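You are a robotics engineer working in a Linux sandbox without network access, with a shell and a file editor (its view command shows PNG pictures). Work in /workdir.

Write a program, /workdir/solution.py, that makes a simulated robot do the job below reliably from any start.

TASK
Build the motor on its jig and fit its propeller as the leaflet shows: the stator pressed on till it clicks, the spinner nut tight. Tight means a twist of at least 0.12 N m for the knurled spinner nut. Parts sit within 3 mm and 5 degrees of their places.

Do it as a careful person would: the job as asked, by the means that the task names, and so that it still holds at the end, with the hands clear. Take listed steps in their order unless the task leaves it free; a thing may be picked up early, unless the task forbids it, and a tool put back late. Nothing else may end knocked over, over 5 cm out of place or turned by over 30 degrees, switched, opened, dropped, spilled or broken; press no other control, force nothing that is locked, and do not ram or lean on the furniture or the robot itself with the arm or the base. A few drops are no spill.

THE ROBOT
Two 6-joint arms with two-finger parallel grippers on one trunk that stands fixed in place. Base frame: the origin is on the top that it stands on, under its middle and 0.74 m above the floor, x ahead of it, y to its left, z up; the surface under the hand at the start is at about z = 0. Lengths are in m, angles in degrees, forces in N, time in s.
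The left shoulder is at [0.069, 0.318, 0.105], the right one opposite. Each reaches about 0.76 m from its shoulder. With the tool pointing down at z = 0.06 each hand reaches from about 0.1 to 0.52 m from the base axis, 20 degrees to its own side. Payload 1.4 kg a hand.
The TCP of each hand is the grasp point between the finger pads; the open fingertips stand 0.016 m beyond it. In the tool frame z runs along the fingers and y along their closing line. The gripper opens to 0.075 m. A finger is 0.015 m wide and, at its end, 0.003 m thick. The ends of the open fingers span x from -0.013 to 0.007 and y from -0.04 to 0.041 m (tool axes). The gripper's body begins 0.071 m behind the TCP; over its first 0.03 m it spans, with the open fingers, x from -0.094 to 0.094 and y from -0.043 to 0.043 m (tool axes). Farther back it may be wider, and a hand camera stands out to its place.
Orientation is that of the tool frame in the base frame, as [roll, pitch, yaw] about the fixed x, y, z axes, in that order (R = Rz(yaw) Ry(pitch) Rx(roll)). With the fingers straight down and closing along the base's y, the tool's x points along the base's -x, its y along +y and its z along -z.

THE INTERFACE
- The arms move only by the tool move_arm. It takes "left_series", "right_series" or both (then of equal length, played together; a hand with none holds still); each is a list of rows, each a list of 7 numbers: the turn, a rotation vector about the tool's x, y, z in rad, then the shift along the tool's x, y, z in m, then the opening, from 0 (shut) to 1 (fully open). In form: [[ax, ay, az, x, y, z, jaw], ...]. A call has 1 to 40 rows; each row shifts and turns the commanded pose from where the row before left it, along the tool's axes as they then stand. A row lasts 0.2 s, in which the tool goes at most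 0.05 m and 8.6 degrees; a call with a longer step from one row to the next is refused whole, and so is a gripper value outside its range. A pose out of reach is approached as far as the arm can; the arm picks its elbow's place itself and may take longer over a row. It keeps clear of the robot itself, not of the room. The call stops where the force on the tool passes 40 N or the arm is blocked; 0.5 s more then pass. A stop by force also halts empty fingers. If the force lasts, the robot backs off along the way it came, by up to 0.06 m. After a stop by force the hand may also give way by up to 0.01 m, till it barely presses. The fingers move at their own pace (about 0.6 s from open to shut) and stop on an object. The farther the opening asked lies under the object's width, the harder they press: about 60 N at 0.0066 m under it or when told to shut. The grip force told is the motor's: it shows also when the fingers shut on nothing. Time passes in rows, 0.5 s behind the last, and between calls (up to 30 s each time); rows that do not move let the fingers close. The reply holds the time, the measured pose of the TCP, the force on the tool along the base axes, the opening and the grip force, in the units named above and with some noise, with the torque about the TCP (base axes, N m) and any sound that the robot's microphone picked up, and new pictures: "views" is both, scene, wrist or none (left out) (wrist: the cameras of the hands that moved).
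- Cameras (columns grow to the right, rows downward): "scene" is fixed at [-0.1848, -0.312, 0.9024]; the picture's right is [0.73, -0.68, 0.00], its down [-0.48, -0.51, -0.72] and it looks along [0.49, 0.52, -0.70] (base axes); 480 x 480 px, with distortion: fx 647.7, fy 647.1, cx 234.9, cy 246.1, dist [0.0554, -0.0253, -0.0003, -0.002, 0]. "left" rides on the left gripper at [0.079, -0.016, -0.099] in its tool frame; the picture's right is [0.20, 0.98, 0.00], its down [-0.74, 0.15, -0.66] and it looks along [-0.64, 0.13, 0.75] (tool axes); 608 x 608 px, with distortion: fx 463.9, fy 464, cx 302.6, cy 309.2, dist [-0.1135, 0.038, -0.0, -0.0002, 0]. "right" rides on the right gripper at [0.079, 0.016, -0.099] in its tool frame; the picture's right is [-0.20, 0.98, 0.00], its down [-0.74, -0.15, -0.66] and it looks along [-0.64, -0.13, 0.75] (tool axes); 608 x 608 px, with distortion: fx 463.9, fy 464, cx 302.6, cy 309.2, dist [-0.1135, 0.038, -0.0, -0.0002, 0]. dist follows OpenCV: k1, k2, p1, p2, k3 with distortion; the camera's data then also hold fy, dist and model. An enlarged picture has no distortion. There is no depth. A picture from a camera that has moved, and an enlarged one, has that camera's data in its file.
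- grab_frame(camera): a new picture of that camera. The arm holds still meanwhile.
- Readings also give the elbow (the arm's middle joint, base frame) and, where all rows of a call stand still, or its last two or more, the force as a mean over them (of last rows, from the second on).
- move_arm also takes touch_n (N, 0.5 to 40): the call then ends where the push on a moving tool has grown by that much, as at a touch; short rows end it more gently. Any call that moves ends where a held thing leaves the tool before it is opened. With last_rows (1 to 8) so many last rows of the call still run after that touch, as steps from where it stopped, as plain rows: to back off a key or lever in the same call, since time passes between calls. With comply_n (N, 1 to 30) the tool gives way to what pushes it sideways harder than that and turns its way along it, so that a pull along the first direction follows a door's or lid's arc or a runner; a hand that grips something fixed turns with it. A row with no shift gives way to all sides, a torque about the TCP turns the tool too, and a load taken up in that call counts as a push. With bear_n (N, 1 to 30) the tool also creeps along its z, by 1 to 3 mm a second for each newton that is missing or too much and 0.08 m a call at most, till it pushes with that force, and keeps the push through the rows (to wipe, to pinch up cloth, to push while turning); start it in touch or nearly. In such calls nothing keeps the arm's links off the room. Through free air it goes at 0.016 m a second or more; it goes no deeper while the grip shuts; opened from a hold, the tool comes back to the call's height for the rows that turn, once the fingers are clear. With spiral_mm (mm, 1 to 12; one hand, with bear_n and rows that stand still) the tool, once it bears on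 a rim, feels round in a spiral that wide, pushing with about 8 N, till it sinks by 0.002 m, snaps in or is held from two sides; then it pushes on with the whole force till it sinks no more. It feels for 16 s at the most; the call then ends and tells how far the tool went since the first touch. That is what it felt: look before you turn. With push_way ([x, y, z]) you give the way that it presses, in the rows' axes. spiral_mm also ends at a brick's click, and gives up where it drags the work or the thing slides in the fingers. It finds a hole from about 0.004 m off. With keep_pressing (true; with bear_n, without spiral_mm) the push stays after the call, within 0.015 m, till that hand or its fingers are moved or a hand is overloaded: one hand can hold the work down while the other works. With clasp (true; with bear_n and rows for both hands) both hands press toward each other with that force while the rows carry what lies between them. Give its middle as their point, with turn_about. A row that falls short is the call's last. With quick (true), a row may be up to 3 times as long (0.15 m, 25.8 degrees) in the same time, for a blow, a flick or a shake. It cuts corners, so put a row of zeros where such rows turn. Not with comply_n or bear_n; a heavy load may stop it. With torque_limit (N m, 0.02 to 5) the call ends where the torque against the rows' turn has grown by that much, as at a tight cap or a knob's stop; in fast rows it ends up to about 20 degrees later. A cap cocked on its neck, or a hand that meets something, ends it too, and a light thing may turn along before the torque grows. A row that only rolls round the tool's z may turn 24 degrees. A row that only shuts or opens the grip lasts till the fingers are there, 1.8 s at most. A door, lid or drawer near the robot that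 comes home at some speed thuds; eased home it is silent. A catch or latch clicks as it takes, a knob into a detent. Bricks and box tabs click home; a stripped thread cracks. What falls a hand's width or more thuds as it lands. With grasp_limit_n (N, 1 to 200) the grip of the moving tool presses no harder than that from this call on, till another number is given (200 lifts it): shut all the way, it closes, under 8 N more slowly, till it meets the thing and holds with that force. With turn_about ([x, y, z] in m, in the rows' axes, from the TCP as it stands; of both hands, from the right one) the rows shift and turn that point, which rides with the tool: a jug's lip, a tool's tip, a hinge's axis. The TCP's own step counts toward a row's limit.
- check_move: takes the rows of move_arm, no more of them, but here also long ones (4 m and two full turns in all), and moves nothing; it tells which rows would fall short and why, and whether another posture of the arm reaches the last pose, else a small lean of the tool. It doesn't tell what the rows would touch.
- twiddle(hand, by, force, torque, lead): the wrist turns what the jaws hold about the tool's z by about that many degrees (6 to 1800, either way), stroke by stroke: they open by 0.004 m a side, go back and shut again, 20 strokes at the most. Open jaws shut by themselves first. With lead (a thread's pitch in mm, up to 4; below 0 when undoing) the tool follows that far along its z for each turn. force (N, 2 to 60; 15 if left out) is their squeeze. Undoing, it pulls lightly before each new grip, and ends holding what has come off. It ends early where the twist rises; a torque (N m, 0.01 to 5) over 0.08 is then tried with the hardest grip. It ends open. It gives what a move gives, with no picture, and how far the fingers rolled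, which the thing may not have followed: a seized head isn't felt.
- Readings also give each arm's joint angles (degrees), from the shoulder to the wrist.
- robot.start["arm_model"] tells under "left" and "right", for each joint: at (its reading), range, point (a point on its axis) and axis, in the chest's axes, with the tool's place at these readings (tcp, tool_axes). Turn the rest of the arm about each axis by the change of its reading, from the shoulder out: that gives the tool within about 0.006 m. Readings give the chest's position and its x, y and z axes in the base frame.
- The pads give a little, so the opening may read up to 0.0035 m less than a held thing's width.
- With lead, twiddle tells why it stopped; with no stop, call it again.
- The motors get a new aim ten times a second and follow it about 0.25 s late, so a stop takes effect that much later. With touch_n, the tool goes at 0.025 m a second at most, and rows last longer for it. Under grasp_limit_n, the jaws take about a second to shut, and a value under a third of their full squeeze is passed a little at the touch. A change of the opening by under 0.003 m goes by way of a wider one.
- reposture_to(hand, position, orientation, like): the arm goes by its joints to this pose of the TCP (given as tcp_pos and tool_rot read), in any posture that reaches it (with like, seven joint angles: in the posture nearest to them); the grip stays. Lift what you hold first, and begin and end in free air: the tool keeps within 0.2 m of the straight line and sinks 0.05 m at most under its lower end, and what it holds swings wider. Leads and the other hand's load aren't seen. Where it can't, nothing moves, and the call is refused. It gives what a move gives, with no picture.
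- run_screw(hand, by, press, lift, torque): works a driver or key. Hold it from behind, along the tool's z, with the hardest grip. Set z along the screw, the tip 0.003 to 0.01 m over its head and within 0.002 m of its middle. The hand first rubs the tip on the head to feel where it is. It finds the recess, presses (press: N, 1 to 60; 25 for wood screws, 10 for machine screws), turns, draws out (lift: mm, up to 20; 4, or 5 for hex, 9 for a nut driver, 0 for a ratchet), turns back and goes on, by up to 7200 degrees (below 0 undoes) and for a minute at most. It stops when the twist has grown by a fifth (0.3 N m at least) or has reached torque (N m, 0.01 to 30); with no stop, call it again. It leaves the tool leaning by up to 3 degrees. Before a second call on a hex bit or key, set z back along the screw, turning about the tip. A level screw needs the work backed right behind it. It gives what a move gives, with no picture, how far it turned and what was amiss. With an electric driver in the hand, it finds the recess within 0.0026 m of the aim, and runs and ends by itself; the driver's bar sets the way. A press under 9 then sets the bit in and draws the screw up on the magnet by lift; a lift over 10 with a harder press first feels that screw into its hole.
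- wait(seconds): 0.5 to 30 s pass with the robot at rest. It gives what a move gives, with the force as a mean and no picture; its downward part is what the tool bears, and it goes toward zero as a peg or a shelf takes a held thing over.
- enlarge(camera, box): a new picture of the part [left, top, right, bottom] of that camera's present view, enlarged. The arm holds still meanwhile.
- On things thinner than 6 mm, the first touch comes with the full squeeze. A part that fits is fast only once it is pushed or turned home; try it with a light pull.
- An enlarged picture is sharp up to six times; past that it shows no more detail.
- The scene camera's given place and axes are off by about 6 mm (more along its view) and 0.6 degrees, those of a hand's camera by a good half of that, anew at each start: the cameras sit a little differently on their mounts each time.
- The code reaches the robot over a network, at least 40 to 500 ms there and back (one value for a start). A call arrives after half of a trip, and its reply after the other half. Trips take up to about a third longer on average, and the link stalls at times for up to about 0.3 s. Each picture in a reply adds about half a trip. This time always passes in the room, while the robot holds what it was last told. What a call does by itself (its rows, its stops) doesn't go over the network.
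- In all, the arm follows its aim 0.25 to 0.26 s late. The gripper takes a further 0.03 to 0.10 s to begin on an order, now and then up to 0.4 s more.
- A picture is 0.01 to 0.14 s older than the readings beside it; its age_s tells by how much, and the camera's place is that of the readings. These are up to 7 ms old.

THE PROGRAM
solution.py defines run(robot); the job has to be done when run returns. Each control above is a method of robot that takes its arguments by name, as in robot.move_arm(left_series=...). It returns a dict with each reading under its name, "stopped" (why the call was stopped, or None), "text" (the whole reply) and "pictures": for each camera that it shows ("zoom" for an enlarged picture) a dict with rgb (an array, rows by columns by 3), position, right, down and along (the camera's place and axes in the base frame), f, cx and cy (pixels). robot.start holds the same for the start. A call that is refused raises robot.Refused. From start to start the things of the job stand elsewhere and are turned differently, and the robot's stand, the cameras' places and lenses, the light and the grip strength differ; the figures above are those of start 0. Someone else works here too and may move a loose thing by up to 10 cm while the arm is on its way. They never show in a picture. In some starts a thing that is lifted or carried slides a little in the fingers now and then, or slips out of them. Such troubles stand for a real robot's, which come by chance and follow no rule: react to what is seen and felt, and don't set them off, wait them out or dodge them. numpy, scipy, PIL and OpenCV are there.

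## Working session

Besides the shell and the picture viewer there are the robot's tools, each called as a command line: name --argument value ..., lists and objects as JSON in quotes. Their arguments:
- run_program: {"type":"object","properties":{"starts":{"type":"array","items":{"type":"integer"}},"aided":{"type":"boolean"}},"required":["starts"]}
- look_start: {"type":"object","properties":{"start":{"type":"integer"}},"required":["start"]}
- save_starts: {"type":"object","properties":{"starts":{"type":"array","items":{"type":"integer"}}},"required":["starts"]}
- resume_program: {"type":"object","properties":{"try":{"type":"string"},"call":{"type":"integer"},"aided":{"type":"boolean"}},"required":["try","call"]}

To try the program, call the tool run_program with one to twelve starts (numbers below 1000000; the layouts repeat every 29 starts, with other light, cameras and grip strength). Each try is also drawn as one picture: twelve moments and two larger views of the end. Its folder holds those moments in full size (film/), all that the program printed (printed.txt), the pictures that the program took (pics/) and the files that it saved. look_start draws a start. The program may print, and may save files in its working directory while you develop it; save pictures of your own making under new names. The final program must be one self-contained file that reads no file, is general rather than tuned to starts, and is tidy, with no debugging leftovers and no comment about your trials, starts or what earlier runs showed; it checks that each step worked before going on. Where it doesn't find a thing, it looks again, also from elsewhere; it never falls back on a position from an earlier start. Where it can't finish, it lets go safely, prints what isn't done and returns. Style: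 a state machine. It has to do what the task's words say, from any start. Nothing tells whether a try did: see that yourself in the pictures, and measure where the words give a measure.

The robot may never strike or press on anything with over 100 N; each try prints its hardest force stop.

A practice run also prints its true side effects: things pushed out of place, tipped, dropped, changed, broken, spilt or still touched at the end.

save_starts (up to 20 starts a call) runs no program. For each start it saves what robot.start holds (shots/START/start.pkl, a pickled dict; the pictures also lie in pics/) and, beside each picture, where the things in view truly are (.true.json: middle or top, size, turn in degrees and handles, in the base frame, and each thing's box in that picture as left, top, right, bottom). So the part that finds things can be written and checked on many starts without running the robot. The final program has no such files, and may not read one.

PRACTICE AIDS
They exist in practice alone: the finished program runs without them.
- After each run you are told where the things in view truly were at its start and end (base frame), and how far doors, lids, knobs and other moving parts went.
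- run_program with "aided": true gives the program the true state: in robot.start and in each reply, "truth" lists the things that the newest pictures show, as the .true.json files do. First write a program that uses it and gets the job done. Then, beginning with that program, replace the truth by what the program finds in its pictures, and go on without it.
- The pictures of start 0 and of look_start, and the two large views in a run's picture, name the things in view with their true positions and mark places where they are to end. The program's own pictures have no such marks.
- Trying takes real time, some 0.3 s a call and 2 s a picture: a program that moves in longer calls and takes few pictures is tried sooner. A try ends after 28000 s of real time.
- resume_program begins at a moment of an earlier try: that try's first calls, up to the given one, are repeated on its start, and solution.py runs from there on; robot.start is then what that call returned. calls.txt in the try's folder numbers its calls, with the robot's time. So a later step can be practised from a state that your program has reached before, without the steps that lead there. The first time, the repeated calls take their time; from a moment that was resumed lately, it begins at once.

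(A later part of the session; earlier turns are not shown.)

```bash
cd /workdir && cat src/c_shapes.py src/d_arm.py
```

```text
# ---------------------------------------------------------------- the gripper

def fingertips():
    """The outline of the fully open fingertips, in the tool's frame."""
    shape = Shape(0.4)
    for side in (-1, 1):
        inward = np.array([0.0, -side, 0.0])
        for start, end, outward, weight in (
                ((4.25, 0.0, 14.7), (-4.05, 0.0, 14.7), inward, 2),
                ((-7.05, 0.0, 13.06), (-20.98, 0.05, -2.3), inward, 1),
                ((5.57, 3.18, 12.7), (5.5, 6.06, -3.3), -inward, 1),
                ((5.05, 0.15, 14.7), (5.05, 0.75, 14.7), UP, 5),
                ((5.25, 1.3, 15.2), (5.25, 1.9, 15.2), UP, 5)):
            ends = [(x, side * (37.5 + y), z) for x, y, z in (start, end)]
            shape.line(*ends, -LIGHT, outward, weight)
    return shape


def gripper(opening):
    """What the fingers and the palm hide from the hand's camera, in the tool's frame."""
    shape = Shape(1.0).solid(block((-100, 30), (-100, 100), (-110, -64)))
    tip = [(6, -0.3, 15.8), (-6, -0.3, 15.8), (6, 3.5, 15.8), (-6, 3.5, 15.8)]
    knee = [(7.5, -0.3, -12), (-29, -0.3, -12), (7.5, 8.5, -12), (-29, 8.5, -12)]
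    root = [(13, 0, -66), (-64, 0, -66), (13, 30, -66), (-64, 30, -66)]
    for side in (-1, 1):
        for corners in (tip + knee, knee + root):
            shape.solid(Hull([(x, side * (opening / MM / 2 + y), z) for x, y, z in corners]))
    return shape


# ---------------------------------------------------------------- the parts, each with z = 0 at its underside

def turned(angle, x, y, z):
    c, s = np.cos(angle * DEG), np.sin(angle * DEG)
    return c * x - s * y, s * x + c * y, z


def square(half):
    return [(half, -half), (half, half), (-half, half), (-half, -half)]


def jig_shape():
    shape = Shape(2.5, 90).outline(square(59.7), 6.6, -LIGHT, side=FAR).flank((42, 10), (42, 32), YELLOW)
    shape.circle(42.0, 34.0, YELLOW, side=FAR).circle(42.1, 34.6, LIGHT, side=NEAR, weight=0.5)
    shape.circle(42.0, 8.0, LIGHT, side=NEAR)
    for at in square(49.5):
        shape.circle(3.86, 8.4, LIGHT, at)
    for angle in range(0, 360, 90):
        shape.flank((2.1, 36), (2.1, 41), -YELLOW, turned(angle, 33, 0, 0)[:2])
    return shape.solid(Barrel(41.5, 8, 33.5), block((-59, 59), (-59, 59), (0, 7)))


def foot_shape(rim=ANY, holes=True):
    shape = Shape(1.5, 90).circle(12.47, 27.65).circle(9.71, 27.05).flank((12.47, 14), (12.47, 26))
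    shape.circle(14.5, 11.1, side=FAR).flank((14.5, 5), (14.5, 9))
    for angle in range(0, 360, 90):
        hole = turned(angle, 33, 0, 0)[:2]
        if holes:
            shape.circle(2.32, 4, ANY, hole, weight=2)
        shape.circle(6.35, 4, rim, hole, (angle - 85, angle + 85)).circle(21.94, 4, rim, arc=(angle + 22, angle + 68))
        shape.line(turned(angle, 22, -6.5, 4), turned(angle, 33, -6.5, 4), rim)
        shape.line(turned(angle, 33, 6.5, 4), turned(angle, 22, 6.5, 4), rim)
    shape.solid(block((-38, 38), (-6, 6), (0, 3.6)), block((-6, 6), (-38, 38), (0, 3.6)))
    return shape.solid(Barrel(12.1, 0, 27.4, 10.2), Barrel(14.1, 0, 10.8, 10.2), Barrel(21.5, 0, 3.6))


def seat_shape():
    return jig_shape().include(foot_shape(-YELLOW, holes=False), 35)


def bearing_shape():
    shape = Shape(0.6).circle(8.0, 5.9, WARM).circle(5.41, 5.9, -WARM)
    shape.circle(9.21, 6.3, side=FAR).circle(9.5, 0.58, side=NEAR).flank((9.5, 0.6), (9.5, 5.4))
    return shape.solid(Barrel(9.2, 0, 5.6, 3.8))


def spacer_shape():
    shape = Shape(0.6).circle(9.5, 7.7, YELLOW, side=FAR).circle(9.5, 0.3, YELLOW, side=NEAR)
    shape.circle(6.57, 7.7, side=NEAR).flank((9.4, 0.6), (9.4, 7.4), YELLOW)
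    return shape.solid(Barrel(9.2, 0, 7.5, 6.7))


def stator_shape():
    shape = Shape(1.0, 30).circle(14.75, 14, weight=0.5).circle(12.85, 13.95).circle(12.85, 0.45, side=FAR)
    for angle in range(0, 360, 30):
        shape.line(turned(angle, 22.3, -4, 12.26), turned(angle, 22.3, 4, 12.26), side=NEAR)
        shape.line(turned(angle, 20.5, -3, 13.75), turned(angle, 20.5, 3, 13.75), WARM)
        shape.line(turned(angle, 14.95, 2.5, 13.75), turned(angle, 14.95, -2.5, 13.75), WARM)
    return shape.solid(Barrel(20.0, 0, 13.5, 13.2), Barrel(21.9, 1, 12, 13.2))


def bell_shape():
    shape = Shape(1.5, 60).circle(27, 28, side=FAR).circle(27, 16.4, side=NEAR).flank((27, 1), (27, 27))
    shape.circle(11.06, 31.8).flank((3.1, 34), (3.1, 50), WARM, weight=2)
    for angle in range(0, 360, 60):
        shape.circle(4.94, 28, ANY, turned(angle, 17.6, 0, 0)[:2])
    return shape.solid(Barrel(26.6, 0, 27.5), Barrel(10.6, 27, 31.4), Barrel(2.6, 30, 51))


def propeller_shape():
    shape = Shape(0.6, 180).circle(11.2, 9.9, side=NEAR).circle(3.4, 9.6)
    for arc in ((-45, 45), (135, 225)):
        shape.circle(11.2, 9.7, -LIGHT, arc=arc, side=FAR).circle(11.0, 0.0, -LIGHT, arc=arc, side=NEAR)
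    return shape.solid(Barrel(10.7, 0, 9.5, 3.7))


def washer_shape():
    shape = Shape(0.6).circle(11.09, 4.7, WARM, side=FAR).circle(11.09, 0.37, WARM, side=NEAR)
    shape.circle(3.26, 4.7, side=NEAR).flank((11, 0.6), (11, 4.4), WARM)
    return shape.solid(Barrel(10.7, 0, 4.5, 3.7))


def nut_shape():
    shape = Shape(0.8).circle(11, 12, side=NEAR).circle(11, 0.0, side=NEAR).flank((11, 1), (11, 11))
    shape.flank((11, 12), (9.14, 17)).flank((9.14, 17), (7.2, 21.5)).circle(2.0, 26.3)
    return shape.solid(Barrel(10.5, 0, 11.5), Barrel(8.5, 11, 17), Barrel(6, 17, 21))


# ---------------------------------------------------------------- the arms

FULL_OPENING = 0.075
FINGERTIP = 15.8 * MM


class Trouble(Exception):
    """A step did not work out."""


class Link:
    """The robot, with its newest readings."""

    def __init__(self, robot):
        self.robot, self.state = robot, dict(robot.start)

    def call(self, control, **arguments):
        try:
            reply = getattr(self.robot, control)(**arguments)
        except self.robot.Refused as refusal:
            raise Trouble(f'{control} was refused: {refusal}') from refusal
        self.state.update(reply)
        return reply


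class Arm:
    """One arm with its camera. Tool poses are the readings, corrected for the wrist's joint offsets."""

    def __init__(self, link, side):
        self.link, self.side = link, side
        self.base = np.array([0.06, 0.3 if side == 'left' else -0.3, 0.105])
        self.opening = min(self.reading('grip_width'), FULL_OPENING)
        self.offsets = np.zeros(6)
        self.lens = View(link.call('grab_frame', camera=side)['pictures'][side])
        self.mount = inverse(self.read_pose()) @ self.lens.frame

    def reading(self, name):
        return self.link.state[f'{self.side}_{name}']

    def read_pose(self):
        return pose(self.reading('tcp_pos'), Rotation.from_euler('xyz', self.reading('tool_rot'), degrees=True).as_matrix())

    def corrected(self, read):
        return from_polar(self.base, to_polar(self.base, read) + self.offsets)

    def polar(self, tool):
        """The polar pose that the motors read when the tool is there."""
        return to_polar(self.base, tool) - self.offsets

    @property
    def tool(self):
        return self.corrected(self.read_pose())

    def azimuth(self, point):
        return np.arctan2(point[1] - self.base[1], point[0] - self.base[0])

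    def slack(self, tool):
        return polar_slack(self.polar(tool))

    # -- moving

    def play(self, rows, **options):
        rows = [[*map(float, row), float(self.opening / FULL_OPENING)] for row in rows]
        for first in range(0, len(rows), 40):
            reply = self.link.call('move_arm', **{f'{self.side}_series': rows[first:first + 40]}, **options)
            if reply['stopped']:
                break
        return reply

    def rows_to(self, goals, stride=0.035):
        """Rows that lead from the measured pose through the goals, sweeping about the arm's base."""
        rows, here, start = [], self.read_pose(), self.polar(self.tool)
        for goal in goals:
            end = self.polar(goal)
            trial = [from_polar(self.base, polar) for polar in np.linspace(start, end, 9)]
            steps = [inverse(a) @ b for a, b in zip(trial, trial[1:])]
            count = 8 * max(max(np.linalg.norm(step[:3, 3]) / stride,
                                np.linalg.norm(spin_vector(step[:3, :3])) / (7.5 * DEG)) for step in steps)
            for polar in np.linspace(start, end, int(count) + 2)[1:]:
                there = from_polar(self.base, polar)
                step, here = inverse(here) @ there, there
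                rows.append([*spin_vector(step[:3, :3]), *step[:3, 3]])
            start = end
        return rows

    def move(self, *goals, stride=0.035, **options):
        return self.play(self.rows_to(goals, stride), **options)

    def ease(self, goal, across=0.5 * MM, along=0.5 * MM, tries=10):
        """Work the tool onto goal against the joints' friction."""
        for _ in range(tries):
            miss = goal[:3, 3] - self.tool[:3, 3]
            if np.hypot(miss[0], miss[1]) < across and abs(miss[2]) < along:
                return True
            self.move(goal, stride=0.01)
        return False

    def set_jaws(self, opening, **options):
        self.opening = float(np.clip(opening, 0, FULL_OPENING))
        return self.play([np.zeros(6)], **options)

    # -- looking

    def screens(self):
        return [(gripper(self.reading('grip_width')), self.tool)]

    def look(self):
        return View(self.link.call('grab_frame', camera=self.side)['pictures'][self.side], self.tool @ self.mount)

    def look_at(self, point, radius):
        """An enlarged picture that takes in a ball of that radius about the point."""
        self.lens.frame, size = self.tool @ self.mount, self.lens.size
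        half = np.clip(radius * self.lens.scale(point), size / 11, size / 2)
        middle = np.clip(self.lens.project(point), half, size - half)
        box = [int(edge) for edge in (*(middle - half), *(middle + half))]
        return View(self.link.call('enlarge', camera=self.side, box=box)['pictures']['zoom'], self.lens.frame)

    def calibrate_camera(self):
        """Find where the camera sits on the hand from its view of the open fingertips."""
        self.set_jaws(FULL_OPENING)
        tips = [carry(self.tool, (-0.003, side * FULL_OPENING / 2, 0.008)) for side in (-1, 1)]
        views = [self.look_at(tip, 0.017) for tip in tips]
        for view in views:
            view.frame = self.mount
        shape, depths = fingertips(), np.arange(-14, 15) * 0.7 * MM
        found = scan(views[0], shape, [pose()], lattice(0.011, 0.5 * MM, depths), grain=0.4 * MM)[0]
        ray = unit(carry(found, (0, -FULL_OPENING / 2, 0.014)) - self.mount[:3, 3])
        found = scan(views[1], shape, [found], np.outer(np.arange(-80, 81) * 0.25 * MM, ray), grain=0.4 * MM)[0]
        found, support, _ = fit(views, shape, found, (0.005,) * 3 + (0.002,) * 3, reach=0.8 * MM, prior=pose())
        if support > 0.5:
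            self.mount = inverse(found) @ self.mount
        return support > 0.5
```

```bash
cd /workdir && cat xd.py xe.py
```

```text
# ================================================================ development helpers
import pickle, time
np.set_printoptions(precision=2, suppress=True, linewidth=200)
_out=open('out.txt','w'); LOG=[]
def say(*a): print(*a,file=_out,flush=True)
def mm(v): return np.round(np.asarray(v)*1e3,1)
def dg(R): return np.round(spin_vector(R[:3,:3])/DEG,1)
def brief(reply): return ' | '.join(l for l in reply['text'].split('\n') if not l.startswith(('left_','right_','chest','t:')) and 'joints allow' not in l)[:500]
_n=[0]
def snap(tag,view,items=(),screens=(),**extra):
    _n[0]+=1; im=np.clip(view.rgb*1.3,0,255).astype(np.uint8)
    for k,(shape,frame) in enumerate(items):
        t=Trace(view,shape,frame,list(screens)+[i for j,i in enumerate(items) if j!=k])
        for p in t.pixels: cv2.circle(im,tuple(int(round(c*16)) for c in p),14,[(255,0,255),(0,255,0),(0,200,255),(255,255,0)][k%4],-1,cv2.LINE_AA,4)
    cv2.putText(im,f'{_n[0]} {tag}',(5,18),0,0.6,(255,255,255),2)
    cv2.imwrite(f's{_n[0]:03d}_{tag.replace(" ","_")}.jpg',im[...,::-1])
    pickle.dump(dict(tag=tag,rgb=view.rgb,focal=view.focal,centre=view.centre,dist=view.dist,frame=view.frame,frames=[f for _,f in items],**extra),open(f's{_n[0]:03d}.pkl','wb'))
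SH=dict(seat=seat_shape(),jig=jig_shape(),foot=foot_shape(),bearing=bearing_shape(),spacer=spacer_shape(),stator=stator_shape(),bell=bell_shape(),propeller=propeller_shape(),washer=washer_shape(),nut=nut_shape())
#        radius height width tipz
DIM=dict(seat=(48,63,0,0),jig=(70,43,0,0),foot=(40,28,25,16),bearing=(9.5,6,19,3.2),spacer=(9.5,8,19,4.5),stator=(23,14,45,3),bell=(27,53,54,14),propeller=(13,10,22,2),washer=(11,5,22,1),nut=(11,26,22,4))
def scaled(sh,k):
    sh.edges=[r*np.r_[k,k,k,np.ones(9)] for r in sh.edges]; sh.flanks=[(e*k,*r) for e,*r in sh.flanks]
scaled(SH['bearing'],.992); scaled(SH['spacer'],.988); scaled(SH['washer'],.99)
def axis_dir(F): return np.round(F[:2,2]/DEG,1)
def st(arm,tag,reply=None):
    say(tag,'t',arm.link.state['t'],'p',mm(arm.tool[:3,3]),'F',arm.reading('contact_force'),'T',arm.reading('wrist_torque'),'w',mm(arm.reading('grip_width')),arm.reading('finger_force'),brief(reply) if reply else '')
def sight(arm,name,guess,spread,screens=(),view=None,yaws=(0,),tilt=None,tag=''):
    R,H=DIM[name][0]*MM,DIM[name][1]*MM; sh=SH[name]
    view=view or arm.look_at(carry(guess,(0,0,H/2)),np.hypot(R,H/2)+spread+.002)
    scr=arm.screens()+list(screens); tilt=tilt or .05; spread=max(spread,.002)
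    F,sup,share=locate(view,sh,[guess@upright(0,0,0,y*DEG) for y in yaws],spread,(.006,.006,min(spread,.006),tilt,tilt,.05 if sh.symmetry else .001),scr)
    say('  see',tag,name,mm(F[:3,3]),'tilt',axis_dir(F),'yaw',round(heading(F)/DEG,1),'sup',round(sup,2),round(share,2),'moved',mm(F[:3,3]-guess[:3,3]))
    snap(tag+name,view,[(sh,F),*screens],arm.screens(),tool=arm.tool,width=arm.reading('grip_width'))
    return F,view
def level(arm,F):
    X=inverse(arm.tool)@F
    for _ in range(3):
        pol=to_polar(arm.base,arm.tool); a=pol[0]; n=(arm.tool@X)[:3,2]
        arm.offsets[3]-=n[0]*np.cos(a)+n[1]*np.sin(a); arm.offsets[4]+=-n[0]*np.sin(a)+n[1]*np.cos(a)
    F=arm.tool@X; say('  offsets',arm.offsets/DEG,'tilt now',axis_dir(F)); return F
def fit_lean(arm,p,yaw,least=0,rise=0.0):
    for lean in range(least,40,2):
        G=pose(p,fingers_down(yaw,lean*DEG))
        if min(arm.slack(G),arm.slack(shifted(G,UP*rise)))>3: return G
def over(arm,p,z=0.125):
    a=arm.azimuth(p); r=min(np.linalg.norm((p-arm.base)[:2]),0.44)
    return fit_lean(arm,(arm.base[0]+r*np.cos(a),arm.base[1]+r*np.sin(a),z),a)
def travel(arm,G,z=0.125):
    T=arm.tool; up=fit_lean(arm,(*T[:2,3],max(z,T[2,3])),np.arctan2(T[1,1],T[0,1])-np.pi/2)
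    dn=fit_lean(arm,(*G[:2,3],max(z,G[2,3])),np.arctan2(G[1,1],G[0,1])-np.pi/2)
    r=arm.move(up,dn,G)
    if r['stopped']: st(arm,'travel stop',r)
    arm.move(G)
def tipped(p,R): return pose(np.asarray(p)-R[:,2]*FINGERTIP,R)
def shifts(arm,legs,**kw):
    R=arm.read_pose()[:3,:3]; rows=[]
    for d,stride in legs:
        n=max(1,int(np.ceil(np.linalg.norm(d)/stride))); rows+=[[0,0,0,*(R.T@d/n)]]*n
    return arm.play(rows,**kw)
def tap(arm,shift,lift,drop,**kw):
    a=arm.azimuth(arm.tool[:3,3]); side=np.array([-np.sin(a),np.cos(a),0])*.004
    return shifts(arm,[(UP*lift*.7,.01),(UP*lift*.3+side+shift,.01),(0*UP,1),(-side,.002),(-UP*drop,.0017)],**kw)
def lower_to(arm,G,tol=.6*MM):
    tr=[]
    for k in range(8):
        m=G[:3,3]-arm.tool[:3,3]; tr.append(str(mm(m)))
        if abs(m[2])<tol and np.hypot(m[0],m[1])<2*MM: break
        if m[2]<0 and np.hypot(m[0],m[1])<2*MM: shifts(arm,[(UP*m[2]*(.7 if m[2]<-.002 else 1),.002)])
        else: tap(arm,m*[1,1,0],.009,.009-m[2]-.0005)
    say('    lower',' '.join(tr))
def pick(arm,name,guess,turn=0.0,yaw=None,force=200,yaws=(0,),lean=0,tipz=None):
    R,H,W,tz=np.array(DIM[name])*MM; tz=tipz or tz
    yaw=arm.azimuth(guess[:3,3])+turn if yaw is None else yaw
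    Rg=fit_lean(arm,guess[:3,3]+UP*(tz+FINGERTIP),yaw,lean,0.012)[:3,:3]
    arm.opening=min(W+.02,FULL_OPENING)
    G=tipped(guess[:3,3]+UP*(H+.018),Rg); travel(arm,fit_lean(arm,G[:3,3],yaw,lean))
    F,_=sight(arm,name,guess,.014,yaws=yaws,tilt=.05 if R>.02 else .02)
    G=tipped(F[:3,3]+UP*(max(tz,min(H,.03))+.007),Rg); arm.move(G); arm.move(G)
    F,_=sight(arm,name,F,.004,tilt=.05 if R>.02 else .02)
    G=tipped(F[:3,3]+UP*tz,Rg); arm.move(shifted(G,UP*.002),stride=.008); lower_to(arm,G,.6*MM if H<.011 else 1.2*MM)
    F,_=sight(arm,name,F,.003,tilt=.02); say('  in tool',mm((inverse(arm.tool)@F)[:3,3]))
    r=arm.set_jaws(0,grasp_limit_n=force); st(arm,'shut',r)
    X=inverse(arm.tool)@F; X[1,3]=0
    r=arm.move(shifted(arm.tool,UP*.016),stride=.005); st(arm,'lifted',r)
    F,_=sight(arm,name,arm.tool@X,.003,tag='held '); X=inverse(arm.tool)@F
    say('  held',mm(X[:3,3]),'axis',np.round(X[:2,2]/DEG,1)); return X
def upright_tool(X,p,yaw):
    """Tool pose that puts the held part's origin at p with its axis vertical and the hand facing yaw."""
    R=fingers_down(yaw); R=turn_between(R@X[:3,2],UP)@R
    return pose(np.asarray(p)-R@X[:3,3],R)
def setup(robot,side=None):
    link=Link(robot); arm=Arm(link,side or 'left')
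    arm.move(over(arm,arm.tool[:3,3],.14)); say('calibrated',arm.calibrate_camera(),mm(arm.mount[:3,3]))
    return link,arm

def ease(self, goal, across=0.5 * MM, along=0.5 * MM, tries=10):
    tr=[]
    for _ in range(tries):
        miss = goal[:3, 3] - self.tool[:3, 3]; tr.append(str(mm(miss)))
        if np.hypot(miss[0], miss[1]) < across and abs(miss[2]) < along: break
        self.move(goal, stride=0.01)
    say('    ease',' '.join(tr)); return len(tr)<tries
Arm.ease=ease
def truth(link):
    T={}
    for cam in('scene','left','right'):
        for t in link.call('grab_frame',camera=cam).get('truth',[]): T[(t['name'].split()[-1],round(t['centre'][1],2))]=t
    return T
def find_jig(arm,jig,screens=(),name='jig'):
    travel(arm,fit_lean(arm,jig+UP*.11,arm.azimuth(jig)))
    J,_=sight(arm,name,upright(*jig),.014,screens,yaws=(-6,-3,0,3,6)); return level(arm,J)

class Fitter:
    def __init__(s,arm,name,X,S,stack=(),target='seat'):
        s.arm,s.name,s.X,s.S,s.stack,s.target=arm,name,X,S,stack,target
    def look(s,tag='',spread=.003):
        arm=s.arm; scr=[(SH[n],s.S@upright(0,0,z)) for n,z in s.stack]
        F,v=sight(arm,s.name,arm.tool@s.X,.002,tag='held ',tilt=.03); s.X=inverse(arm.tool)@F
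        view=arm.look_at(carry(s.S,(0,0,.035)),.062)
        s.S,_=sight(arm,s.target,s.S,spread,[(SH[s.name],F)]+scr,tilt=.02,view=view); D=inverse(s.S)@F
        say('REL',s.name,tag,mm(D[:3,3]),axis_dir(D),'yaw',round(wrap(heading(D),np.pi/2)/DEG,1),'held',mm(s.X[:3,3]),axis_dir(s.X),'F',arm.reading('contact_force')); return D
    def goal(s,z,yaw,period=None):
        G=upright_tool(s.X,carry(s.S,(0,0,z)),yaw)
        if period: G=upright_tool(s.X,carry(s.S,(0,0,z)),yaw+wrap(heading(s.S)+period[1]-heading(G@s.X),period[0]))
        return G
    def enter(s,z,yaw=None,period=None,press=.005,deep=.0015,tries=10):
        arm=s.arm; yaw=arm.azimuth(s.S[:3,3]) if yaw is None else yaw
        travel(arm,s.goal(z+.012,yaw,period),max(.135,z+.045)); s.look('arrive',.006)
        arm.move(s.goal(z+.008,yaw,period)); arm.move(s.goal(z+.008,yaw,period))
        m=s.goal(z+.003,yaw,period)[:3,3]-arm.tool[:3,3]; tap(arm,m*[1,1,0],.006,.006-m[2]); D=s.look('hover')
        lift=.006; drop=lift+D[2,3]-z+press; gain=.8
        for k in range(tries):
            r=tap(arm,-gain*s.S[:3,:2]@D[:2,3],lift,drop); D=s.look(f'tap{k} '+brief(r))
            if D[2,3]<z-deep: return D
            lift=drop=press+.008; gain=.7
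def views(arm,S,names,z):
    a=arm.azimuth(S[:3,3]); arm.opening=FULL_OPENING
    for t in(-80,80,0):
        G=fit_lean(arm,carry(S,(0,0,z)),a+t*DEG); arm.move(G); arm.move(G)
        snap('cal wide',arm.look_at(carry(S,(0,0,.04)),.075),tool=arm.tool,width=.075,S=S,names=names)
        snap('cal near',arm.look_at(carry(S,(0,0,z-.045)),.022 if len(names)<4 else .04),tool=arm.tool,width=.075,S=S,names=names)
def unload(arm):
    for _ in range(4):
        f=arm.reading('contact_force')[2]
        if f<3: break
        r=shifts(arm,[(UP*f*1e-3,.006)]); st(arm,'unload',r)
def where(link,arm,name,t):
    c=np.array(t['centre']); arm.opening=FULL_OPENING; travel(arm,over(arm,c))
    for u in link.call('grab_frame',camera=arm.side)['truth']:
        if u['name']==t['name'] and np.linalg.norm(np.array(u['centre'])-c)<(.02 if name=='bearing' else .2): t=u
    return upright(*t['centre'][:2],.014 if name in('bearing','spacer','washer','propeller') else 0,t['yaw']*DEG)

import os
from scipy.optimize import least_squares
START=int(os.getcwd().split('start')[-1]) if 'start' in os.getcwd() else 0
def survey_jig(arm,S,name='jig'):
    seen=[]; a=arm.azimuth(S[:3,3])
    for t in(-80,80,0):
        G=fit_lean(arm,S[:3,3]+UP*.11,a+t*DEG); arm.move(G); arm.move(G)
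        S,_=sight(arm,name,S,.006); seen.append((arm.read_pose(),inverse(arm.tool)@S))
    def frames(p): return [from_polar(arm.base,to_polar(arm.base,r)+np.r_[0,0,0,p[:3]])@pose(rotation=spin((p[3],p[4],0)))@X for r,X in seen]
    def res(p):
        F=np.array(frames(p)); return np.r_[((F[:,:3,3]-F[:,:3,3].mean(0))/(.5*MM)).ravel(),F[:,:2,2].ravel()/(.2*DEG),p[3:]/(.4*DEG)]
    s=least_squares(res,np.r_[arm.offsets[3:],0,0]); arm.offsets[3:]=s.x[:3]; arm.mount=pose(rotation=spin((*s.x[3:],0)))@arm.mount
    say('  survey',s.x/DEG,'res',s.fun); return frames(s.x)[-1]
def swing(arm,centre,angle,**kw):
    T=arm.tool; n=int(abs(angle)/(7*DEG))+1
    return arm.move(*[pose(centre)@upright(0,0,0,angle*(k+1)/n)@pose(-centre)@T for k in range(n)],**kw)
```

```bash
cd /workdir && cat e14.py e15.py
```

```text
def pivot(arm,centre,rotvec,shift,n,**kw):
    T=arm.tool
    return arm.move(*[pose(centre+shift*(k+1)/n,spin(rotvec*(k+1)/n))@pose(-centre)@T for k in range(n)],**kw)
def hook(f,z,low,tilt,side,d=.002):
    arm=f.arm; yaw=arm.azimuth(f.S[:3,3]); axis=np.cross(UP,low); top=carry(f.S,(0,0,z))
    def goal(h):
        c=top+UP*h+low*d+axis*side
        return pose(c,spin(axis*tilt))@pose(-c)@upright_tool(f.X,c,yaw)
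    arm.move(goal(.010)); arm.move(goal(.010)); D=f.look('above')
    top=carry(f.S,(0,0,z)); m=goal(.005)[:3,3]-arm.tool[:3,3]; tap(arm,m*[1,1,0],.004,.004-m[2]); D=f.look('hover')
    top=carry(f.S,(0,0,z)); m=goal(0)[:3,3]-arm.tool[:3,3]; r=tap(arm,m*[1,1,0]*.8,.004,.004-m[2]+.004); D=f.look('touch')
    r=shifts(arm,[(-low*(d+.005)-UP*.002,.001)]); D=f.look('slid')
    r=pivot(arm,(arm.tool@f.X)[:3,3],-axis*tilt,-UP*.002+low*.002,5); D=f.look('level'); return D
def run(robot):
    T={t['name'].split()[-1]:t for t in robot.start['truth']}
    jig=np.array(T['propeller']['centre'])+[-0.06,0.27,-0.019]; V=START//29
    link,arm=setup(robot); S=find_jig(arm,jig); S=survey_jig(arm,S); stack=[]
    def release(w,up,F=None):
        unload(arm); r=arm.set_jaws(w); st(arm,'open',r); arm.move(shifted(arm.tool,UP*up))
    def bear(f,n):
        r=arm.play([np.zeros(6)]*8,bear_n=n); st(arm,f'bear {n}',r); return f.look()
    def tr(tag):
        r=link.call('grab_frame',camera=arm.side); out={t['name'].split()[-1]:t for t in r['truth']}
        say('TR',tag,'roll',arm.reading('joint angles')[-1],' '.join(f"{n[:4]}:z{out[n]['centre'][2]*1e3:.0f},yaw{out[n]['yaw']:.0f},t{out[n]['tilt']}" for n in('bell','propeller','washer','nut') if n in out and np.hypot(*(np.array(out[n]['centre'])-jig)[:2])<.03),'F',arm.reading('contact_force'),'T',arm.reading('wrist_torque')[2])
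        return out
    say('===== foot'); g=where(link,arm,'foot',T['foot']); az=arm.azimuth(g[:3,3])
    f=Fitter(arm,'foot',pick(arm,'foot',g,yaw=az+wrap(heading(g)-az,np.pi/4),yaws=(-6,-3,0,3,6)),S,target='jig')
    f.enter(.043,period=(np.pi/2,0),press=.007,deep=.003); bear(f,4); release(.04,.03); S=f.S
    for name,y in(('bearing',.209),('spacer',.261),('bearing',.313)):
        say('=====',name)
        f=Fitter(arm,name,pick(arm,name,upright(jig[0]+.04,jig[1]+y,.014),tipz=.0028 if name=='bearing' else .004),S)
        f.enter(.063,deep=.001,tries=4); S=f.S; release(.026,.025)
    say('===== stator'); g=where(link,arm,'stator',T['stator'])
    f=Fitter(arm,'stator',pick(arm,'stator',g,yaws=(-6,-3,0,3,6)),S)
    az=arm.azimuth(jig); travel(arm,f.goal(.078,az)); f.look('arrive',.006); rng=np.random.default_rng(V)
    for k in range(16):
        way=az+[0,np.pi/2,np.pi,-np.pi/2][k%4]; side=rng.uniform(-1,1)*MM; tilt=[5,7,4][V]*DEG
        say('HOOK',k%4,mm(side)); D=hook(f,.0625,np.array([np.cos(way),np.sin(way),0]),tilt,side)
        if k>=7 and D[2,3]<.061: break
        shifts(arm,[(UP*.018,.003)])
    bear(f,5); bear(f,10); release(.06,.04); stack=[('stator',.046)]
    say('===== bell'); g=where(link,arm,'bell',T['bell'])
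    f=Fitter(arm,'bell',pick(arm,'bell',g,yaws=range(0,60,5)),S,stack)
    f.enter(.065,press=.012,deep=.008); bear(f,3); zb=bear(f,7)[2,3]; tr('bell on')
    for n in (3,15,28):
        bear(f,n)
        for a in (-20,20):
            r=swing(arm,f.S[:3,3],a*DEG,bear_n=n); tr(f'bell turned {a} bear {n}')
    release(.07,.055); stack+=[('bell',zb)]
    say('===== prop',zb); g=where(link,arm,'propeller',T['propeller']); g=upright(*g[:3,3],0)
    f=Fitter(arm,'propeller',pick(arm,'propeller',g,yaw=-np.pi/2,yaws=(-4,),tipz=.003),S,stack)
    f.enter(zb+.053,yaw=-np.pi/2+heading(S),press=.007,deep=.004); bear(f,3); zp=bear(f,5)[2,3]; tr('prop on')
    release(.035,.04); stack+=[('propeller',zp)]
    say('===== washer',zp)
    f=Fitter(arm,'washer',pick(arm,'washer',upright(jig[0]+.04,jig[1]+.157,.014),tipz=.0015),S,stack)
    f.enter(zb+.053,press=.007,deep=.004); bear(f,3); zw=bear(f,5)[2,3]; release(.035,.03); stack+=[('washer',zw)]
    say('===== nut',zw); g=where(link,arm,'nut',T['nut'])
    f=Fitter(arm,'nut',pick(arm,'nut',g,tipz=.006),S,stack)
    f.enter(zb+.053,press=.005,deep=-.002,tries=5); tr('nut on')
    angle=100; n=15; tight=0; last=tr('')['bell']['yaw']
    for k in range(16):
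        c=(arm.tool@f.X)[:3,3]; arm.play([np.zeros(6)]*5,bear_n=n)
        parts=4 if tight else 1
        for j in range(parts):
            r=swing(arm,c,-angle/parts*DEG,bear_n=n,**(dict(torque_limit=[.08,.12,.16,.22][j]) if tight==2 else {})); say(brief(r)) if r['stopped'] else 0
            out=tr(f'stroke bear {n}')
        if abs(wrap(out['bell']['yaw']-last,360))>40 or tight: tight+=1; n=28
        last=out['bell']['yaw']
        unload(arm); arm.set_jaws(.034)
        if tight==3: break
        angle=200; swing(arm,c,(arm.azimuth(jig)+100*DEG-(np.arctan2(arm.tool[1,1],arm.tool[0,1])-np.pi/2)+np.pi/2)%(2*np.pi)-np.pi/2)
        f.S,_=sight(arm,'seat',f.S,.004,view=arm.look_at(carry(f.S,(0,0,.035)),.062),screens=[(SH[n],f.S@upright(0,0,z)) for n,z in stack])
        lower_to(arm,pose(carry(f.S,(0,0,.088+.007+FINGERTIP)),arm.tool[:3,:3]),1*MM); arm.set_jaws(0); st(arm,'gripped')
    arm.set_jaws(.04); arm.move(shifted(arm.tool,UP*.03)); views(arm,f.S,['nut']*3,.15)
def pivot(arm,centre,rotvec,shift,n,**kw):
    T=arm.tool
    return arm.move(*[pose(centre+shift*(k+1)/n,spin(rotvec*(k+1)/n))@pose(-centre)@T for k in range(n)],**kw)
def hook(f,z,low,tilt,side,over=.007):
    arm=f.arm; yaw=arm.azimuth(f.S[:3,3]); axis=np.cross(UP,low)
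    def goal(h,d):
        c=carry(f.S,(0,0,z))+UP*h+low*d+axis*side
        return pose(c,spin(axis*tilt))@pose(-c)@upright_tool(f.X,c,yaw)
    arm.move(goal(.011,.011)); arm.move(goal(.008,.010)); D=f.look('above')
    m=goal(.004,.007)[:3,3]-arm.tool[:3,3]; shifts(arm,[(m,.001)]); D=f.look('hover')
    m=goal(0,.003)[:3,3]-arm.tool[:3,3]
    r=shifts(arm,[(m,.001),(-low*(.003+over)-UP*.003,.001)]); D=f.look('slid')
    r=pivot(arm,(arm.tool@f.X)[:3,3],-axis*tilt,-UP*.002+low*.002,7); D=f.look('level'); return D
def run(robot):
    T={t['name'].split()[-1]:t for t in robot.start['truth']}
    jig=np.array(T['propeller']['centre'])+[-0.06,0.27,-0.019]; V=START//29
    link,arm=setup(robot); S=find_jig(arm,jig); S=survey_jig(arm,S); stack=[]
    def release(w,up,F=None):
        unload(arm); r=arm.set_jaws(w); st(arm,'open',r); arm.move(shifted(arm.tool,UP*up))
    def bear(f,n):
        r=arm.play([np.zeros(6)]*8,bear_n=n); st(arm,f'bear {n}',r); return f.look()
    def tr(tag):
        r=link.call('grab_frame',camera=arm.side); out={t['name'].split()[-1]:t for t in r['truth']}
        say('TR',tag,'roll',arm.reading('joint angles')[-1],' '.join(f"{n[:4]}:z{out[n]['centre'][2]*1e3:.0f},{out[n]['yaw']:.0f},t{out[n]['tilt']}" for n in('bell','propeller','washer','nut') if n in out),'rel',wrap(out['nut']['yaw']-out['bell']['yaw'],360) if 'nut' in out and 'bell' in out else '','F',arm.reading('contact_force'),'T',arm.reading('wrist_torque')[2])
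        return out
    if V in(1,2):
        say('===== foot'); g=where(link,arm,'foot',T['foot']); az=arm.azimuth(g[:3,3])
        f=Fitter(arm,'foot',pick(arm,'foot',g,yaw=az+wrap(heading(g)-az,np.pi/4),yaws=(-6,-3,0,3,6)),S,target='jig')
        f.enter(.043,period=(np.pi/2,0),press=.007,deep=.003); bear(f,4); release(.04,.03); S=f.S
        say('===== stator'); g=where(link,arm,'stator',T['stator']); g=where(link,arm,'stator',T['stator'])
        f=Fitter(arm,'stator',pick(arm,'stator',g,yaws=(-6,-3,0,3,6)),S)
        az=arm.azimuth(jig); travel(arm,f.goal(.078,az)); f.look('arrive',.006); rng=np.random.default_rng(V)
        for k in range(16):
            way=az+[np.pi/2,np.pi][k%2]; side=rng.uniform(-.7,.7)*MM; tilt=[0,9,12][V]*DEG
            say('HOOK',k%2+1,mm(side)); D=hook(f,.0625,np.array([np.cos(way),np.sin(way),0]),tilt,side)
            shifts(arm,[(UP*.02,.003)])
        return
    g=where(link,arm,'bell',T['bell']); travel(arm,fit_lean(arm,g[:3,3]+UP*.1,arm.azimuth(g[:3,3]))); S,_=sight(arm,'bell',g,.014,yaws=range(0,60,5))
    say('===== prop'); g=where(link,arm,'propeller',T['propeller']); g=upright(*g[:3,3],0)
    f=Fitter(arm,'propeller',pick(arm,'propeller',g,yaw=-np.pi/2,yaws=(-4,),tipz=.003),S,stack,'bell')
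    f.enter(.053,yaw=-np.pi/4,press=.007,deep=.004); bear(f,3); zp=bear(f,5)[2,3]; tr('prop on')
    release(.035,.04); stack+=[('propeller',zp)]
    say('===== washer',zp)
    f=Fitter(arm,'washer',pick(arm,'washer',upright(jig[0]+.04,jig[1]+.157,.014),tipz=.0015),f.S,stack,'bell')
    f.enter(.053,press=.007,deep=.004); bear(f,3); zw=bear(f,5)[2,3]; release(.035,.03); stack+=[('washer',zw)]
    say('===== nut',zw); g=where(link,arm,'nut',T['nut'])
    f=Fitter(arm,'nut',pick(arm,'nut',g,tipz=.006),f.S,stack,'bell')
    f.enter(.053,press=.005,deep=-.002,tries=5); tr('nut on'); c=(arm.tool@f.X)[:3,3]; az=arm.azimuth(c)
    def regrip(to):
        unload(arm); arm.set_jaws(.045); tr('open'); G=pose(c+UP*(.004+FINGERTIP),fingers_down(np.arctan2(arm.tool[1,1],arm.tool[0,1])-np.pi/2)); arm.move(shifted(G,UP*.004))
        swing(arm,c,(az+to*DEG-(np.arctan2(arm.tool[1,1],arm.tool[0,1])-np.pi/2)+np.pi/2)%(2*np.pi)-np.pi/2)
        lower_to(arm,pose(G[:3,3],arm.tool[:3,:3]),1*MM); arm.set_jaws(0); tr('gripped')
    def push():
        unload(arm); arm.set_jaws(.045); arm.move(shifted(arm.tool,UP*.04)); out=tr('before push'); a=out['propeller']['yaw']*DEG
        if np.cos(a-np.pi*.75)<0: a+=np.pi
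        arm.opening=0; p=c*[1,1,0]+UP*.053
        P=[pose(p+.1*np.array([np.cos(b),np.sin(b),0]),fingers_down(az)) for b in a-np.linspace(20,-20,9)*DEG]
        arm.move(shifted(P[0],UP*.05),P[0]); arm.move(P[0])
        for G in P[2::2]: arm.move(G,stride=.004); st(arm,'push')
        arm.move(shifted(arm.tool,UP*.06)); arm.opening=.045; arm.move(pose(c+UP*.06,fingers_down(az))); tr('after push')
    for k,angle in enumerate([100]+[200]*6+[60]):
        if k: regrip(100)
        r=swing(arm,c,-angle*DEG,bear_n=10); tr('stroke')
    for lim in ((.1,.15,.2,.3,.45,.6,.8,1.2) if V==0 else (.12,.25,.5)):
        regrip(40); arm.play([np.zeros(6)]*6,bear_n=25); tr('pressed')
        T0=arm.tool; r=arm.move(*[pose(c)@upright(0,0,0,-k*2*DEG)@pose(-c)@T0 for k in range(1,40)],bear_n=25,torque_limit=lim); say(brief(r)); tr(f'limit {lim}')
        if V==3: push()
    unload(arm); arm.set_jaws(.04); arm.move(shifted(arm.tool,UP*.03))
```

```bash
cd /workdir && cat dev.py t13.py mont.py; ls shots/0 shots/0/pics; cat shots/0/pics/000_scene.true.json | head -80; ls runs | tail -20
```

```text
import pickle, sys, time, json, glob
from PIL import Image
for f in sorted(glob.glob('/workdir/src/[a-c]_*.py')): exec(open(f).read())
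exec(open('/workdir/xl.py').read())
def sheet(ims,out,cols,scale=1.0):
    ims=[Image.fromarray(i).resize((int(608*scale),int(608*scale*i.shape[0]/i.shape[1])),Image.LANCZOS) for i in ims]
    w=ims[0].width; h=max(i.height for i in ims); M=Image.new('RGB',(w*cols,h*((len(ims)+cols-1)//cols)))
    for k,i in enumerate(ims): M.paste(i,((k%cols)*w,(k//cols)*h))
    M.save(out)
def draw(view,items,screens=(),text='',gain=1.0,up=1):
    im=np.clip(view.rgb*gain,0,255).astype(np.uint8)
    if up>1: im=cv2.resize(im,None,fx=up,fy=up,interpolation=cv2.INTER_CUBIC)
    for k,(shape,frame) in enumerate(items):
        t=Trace(view,shape,frame,screens)
        for p in t.pixels: cv2.circle(im,tuple(int(round(c*16)) for c in (p+0.5)*up-0.5),14,[(255,0,255),(0,255,0),(0,200,255),(255,255,0)][k%4],-1,cv2.LINE_AA,4)
    cv2.putText(im,text,(5,18),0,0.6,(255,255,255),2)
    return im
def load(run): return pickle.load(open(f'/workdir/runs/{run}/log.pkl','rb'))
def pic_of(e): return list(e['pics'].values())[0]
def calibrate(make,params,free,data,reach=0.5e-3,rounds=4,slack=(.02,.02,.02,.1,.1,.1),verbose=True,damp=3,refit=True):
    """data: list of [views, frame, screens]; joint LS over shape parameters and poses."""
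    params=dict(params); sl=np.array(slack)
    for it in range(rounds):
        shape=make(**params); H=np.zeros((len(free),)*2); g=np.zeros(len(free)); res=[]
        alts=[make(**{**params,k:params[k]+0.0002}) for k in free]; back=[]
        for d in data:
            views,frame,screens=d
            if not isinstance(views,list): views=[views]
            if refit and it==0: frame,sup,_=fit(views,shape,frame,sl,screens,reach=reach*2); d[1]=frame
            A=np.diag(1/sl**2)*0.1; B=np.zeros((6,len(free))); a=np.zeros(6)
            for view in views:
                t=Trace(view,shape,frame,screens)
                if len(t.points)<10: continue
                span=max(2.5,reach*view.scale(frame[:3,3])*(1 if it<rounds//2 else .5)); off,clear=t.search(view,span)
                eye=carry(inverse(frame),view.eye); base=shape.edges_from(eye)[:,:3]
                idx=np.array([np.argmin(np.abs(base-l).sum(1)) for l in t.local])
                S=((view.project(t.points+1e-5*np.eye(3)[:,None])-t.pixels)*t.normal).sum(2).T/1e-5
                Jp=np.concatenate([S,np.cross(t.points-frame[:3,3],S)],1)
                cols=[]
                for alt in alts:
                    b=alt.edges_from(eye)[:,:3]
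                    if len(b)!=len(base): b=base
                    cols.append((S*((b[idx]-base[idx])@frame[:3,:3].T)).sum(1)/0.0002)
                Js=np.stack(cols,1); w=t.weight*clear/(1+(off/(0.5*span))**2)**2
                A+=(Jp.T*w)@Jp; B+=(Jp.T*w)@Js; a+=(Jp.T*w)@off
                H+=(Js.T*w)@Js; g+=(Js.T*w)@off; res.append(np.median(np.abs(off[clear>0.3])))
            Ai=np.linalg.inv(A); H-=B.T@Ai@B; g-=B.T@Ai@a; back.append((Ai,B,a))
        step=np.linalg.solve(H+np.eye(len(free))*damp,g)
        for k,s in zip(free,step): params[k]+=s
        for d,(Ai,B,a) in zip(data,back): d[1]=nudged(d[1],Ai@(a-B@step))
    sd=np.sqrt(np.diag(np.linalg.inv(H+np.eye(len(free))*1e-3)))
    if verbose: print('  '.join(f'{k}={params[k]:.2f}({s:.2f})' for k,s in zip(free,sd)),'med px',np.round(np.nanmean(res),2))
    return params
import inspect
def defaults(f): return {k:p.default for k,p in inspect.signature(f).parameters.items()}
def mounts(L):
    out={}
    for h in BASE:
        z=[e for e in L if e['tag']=='tipzoom' and e['hand']==h][:2]
        if not z: continue
        vs=[View(pic_of(e)) for e in z]; M=inverse(read_pose(z[0]['state'],h))@vs[0].frame
        for v in vs: v.frame=M
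        F,=scan(vs[0],fingertips(),[np.eye(4)],lattice(.011,.0005,np.arange(-14,15)*.0007),grain=.4e-3)
        way=unit(carry(F,[0,-.0375,.014])-M[:3,3])
        F,=scan(vs[1],fingertips(),[F],np.arange(-80,81)[:,None]*way*.25e-3,grain=.4e-3)
        F,sup,_=fit(vs,fingertips(),F,(.005,.005,.005,.002,.002,.002),reach=.8e-3,prior=np.eye(4))
        out[h]=inverse(F)@M
    return out
def handview(e,M): 
    T=read_pose(e['state'],e['hand']); return View(pic_of(e),T@M[e['hand']]),[(gripper(e['state'][e['hand']+'_grip_width']),T)]

def mm(v): return np.round(np.asarray(v)*1e3,1)
def snapview(f):
    d=pickle.load(open(f,'rb'))
    v=View(dict(rgb=d['rgb'],f=d['focal'][0],fy=d['focal'][1],cx=d['centre'][0]+.5,cy=d['centre'][1]+.5,dist=d['dist']),d['frame'])
    return v,d,([(gripper(d['width']),d['tool'])] if 'tool' in d else [])
def snaps(run,word=''): return [f[:f.rindex('/')+5]+'.pkl' for f in sorted(glob.glob(f'/workdir/runs/{run}/s*{word}.jpg'))]
def plot(series,title='',size=400,xr=None,yr=None):
    im=np.full((size,size,3),255,np.uint8); P=np.concatenate([np.c_[x,y] for x,y in series]); lo,hi=P.min(0),P.max(0)
    if xr: lo[0],hi[0]=xr
    if yr: lo[1],hi[1]=yr
    f=lambda x,y:(int(30+(x-lo[0])/(hi[0]-lo[0]+1e-9)*(size-40)),int(size-20-(y-lo[1])/(hi[1]-lo[1]+1e-9)*(size-45)))
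    for ax in(0,1):
        st=10**np.floor(np.log10((hi[ax]-lo[ax])/2+1e-9)); st*=2 if (hi[ax]-lo[ax])/st>10 else 1
        for t in np.arange(np.ceil(lo[ax]/st),hi[ax]/st+1e-6)*st:
            a,b=(f(t,lo[1]),f(t,hi[1])) if ax==0 else (f(lo[0],t),f(hi[0],t)); cv2.line(im,a,b,(220,220,220)); cv2.putText(im,f'{t:.3g}',(a[0]-8,size-5) if ax==0 else (0,a[1]+4),0,.35,(0,0,0))
    for k,(x,y) in enumerate(series):
        c=[(200,0,0),(0,130,0),(0,0,220),(200,120,0),(150,0,150),(0,150,150)][k%6]; pts=[f(a,b) for a,b in zip(x,y)]
        for p,q in zip(pts,pts[1:]): cv2.line(im,p,q,c,1,cv2.LINE_AA)
        for p in pts: cv2.circle(im,p,2,c,-1)
    cv2.putText(im,title,(35,14),0,.5,(0,0,0)); return im
import json,glob,numpy as np
def things(s):
    T={}
    for f in glob.glob(f'shots/{s}/pics/*.true.json'):
        for t in json.load(open(f))['things']: T[(t['name'],tuple(t['centre'][:2]))]=t
    return list(T.values())
if __name__=='__main__':
  B=np.array([[.06,.3],[.06,-.3]])
  for s in range(20):
    T=things(s); out=[]
    P=[t for t in T if 'propeller' in t['name']]
    if P:
        a=np.radians(P[0]['yaw']+90); R=np.array([[np.cos(a),-np.sin(a)],[np.sin(a),np.cos(a)]]); jig=np.array(P[0]['centre'][:2])+R@[-.06,.27]
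        out.append(f"jig({jig[0]:.2f},{jig[1]:.2f}) a{np.degrees(a):.0f} "+'/'.join(f'{d*100:.0f}' for d in np.linalg.norm(B-jig,axis=1)))
    for n in('foot','bearing','stator','bell','propeller','washer','nut','leaflet'):
        for t in T:
            if n in t['name']:
                c=np.array(t['centre'][:2]); out.append(f"{n[:4]}"+(f"({c[0]:.2f},{c[1]:.2f})" if n in('foot','stator','bell','nut','leaflet') else ' ')+'/'.join(f'{d*100:.0f}' for d in np.linalg.norm(B-c,axis=1))+(f"t{t['tilt']}" if t['tilt'] and n!='leaflet' else ''))
    print(s,' '.join(out))
import sys
from PIL import Image
def mont(files, out, cols=3, scale=1.0):
    ims=[Image.open(f).convert('RGB') for f in files]
    ims=[i.resize((int(i.width*scale),int(i.height*scale)),Image.LANCZOS) for i in ims]
    w=max(i.width for i in ims); h=max(i.height for i in ims)
    rows=(len(ims)+cols-1)//cols
    M=Image.new('RGB',(w*cols,h*rows))
    for k,i in enumerate(ims): M.paste(i,((k%cols)*w,(k//cols)*h))
    M.save(out)
if __name__=='__main__':
    mont(sys.argv[4:], sys.argv[1], int(sys.argv[2]), float(sys.argv[3]))
shots/0:
pics
start.pkl

shots/0/pics:
000_left.json
000_left.png
000_left.true.json
000_right.json
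000_right.png
000_right.true.json
000_scene.json
000_scene.png
000_scene.true.json
{"time_s": 0.0, "things": [{"name": "motor foot", "centre": [0.279, 0.699, 0.014], "size": [0.079, 0.079, 0.028], "yaw": 156.0, "tilt": 0, "foot_top_z": [0.0, 0.028], "box": [67, 190, 87, 216]}, {"name": "ball bearing", "centre": [0.368, 0.613, 0.017], "size": [0.019, 0.019, 0.006], "yaw": -90.0, "tilt": 0, "foot_top_z": [0.014, 0.02], "box": [121, 195, 131, 204]}, {"name": "ball bearing", "centre": [0.368, 0.509, 0.017], "size": [0.019, 0.019, 0.006], "yaw": -90.0, "tilt": 0, "foot_top_z": [0.014, 0.02], "box": [151, 220, 161, 228]}, {"name": "brass spacer", "centre": [0.368, 0.561, 0.018], "size": [0.019, 0.019, 0.008], "yaw": -90.0, "tilt": 0, "foot_top_z": [0.014, 0.022], "box": [136, 207, 146, 215]}, {"name": "rotor bell", "centre": [0.292, 0.454, 0.027], "size": [0.054, 0.054, 0.054], "yaw": -116.0, "tilt": 0, "foot_top_z": [0.0, 0.055], "box": [128, 241, 157, 270]}, {"name": "black propeller", "centre": [0.388, 0.03, 0.019], "size": [0.254, 0.026, 0.01], "yaw": -90.0, "tilt": 0, "foot_top_z": [0.014, 0.024], "box": [289, 316, 411, 411]}, {"name": "red washer", "centre": [0.368, 0.457, 0.017], "size": [0.022, 0.022, 0.005], "yaw": -90.0, "tilt": 0, "foot_top_z": [0.014, 0.019], "box": [167, 232, 178, 241]}, {"name": "copper wound stator", "centre": [0.218, 0.225, 0.007], "size": [0.045, 0.045, 0.014], "yaw": -7.0, "tilt": 0, "foot_top_z": [0.0, 0.014], "box": [177, 339, 205, 364]}, {"name": "knurled spinner nut", "centre": [0.467, 0.105, 0.013], "size": [0.022, 0.022, 0.026], "yaw": 108.0, "tilt": 0, "foot_top_z": [0.0, 0.026], "box": [335, 307, 348, 321]}, {"name": "sticky notes", "centre": [0.658, -0.17, 0.005], "size": [0.076, 0.076, 0.01], "yaw": -78.0, "tilt": 0, "foot_top_z": [0.0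, 0.01]}, {"name": "ear defenders", "centre": [0.618, 0.78, 0.041], "size": [0.126, 0.191, 0.082], "yaw": -70.0, "tilt": 0, "foot_top_z": [0.0, 0.082], "handles": [[0.702, 0.811, 0.017]], "box": [129, 96, 200, 144]}]}009_start0
010_start0
011_start0
012_start0
013_start0
013_start2
014_start0
015_start0
016_start0
016_start29
017_start0
017_start29
017_start58
018_start0
018_start29
018_start58
019_start0
019_start29
019_start58
019_start87
```

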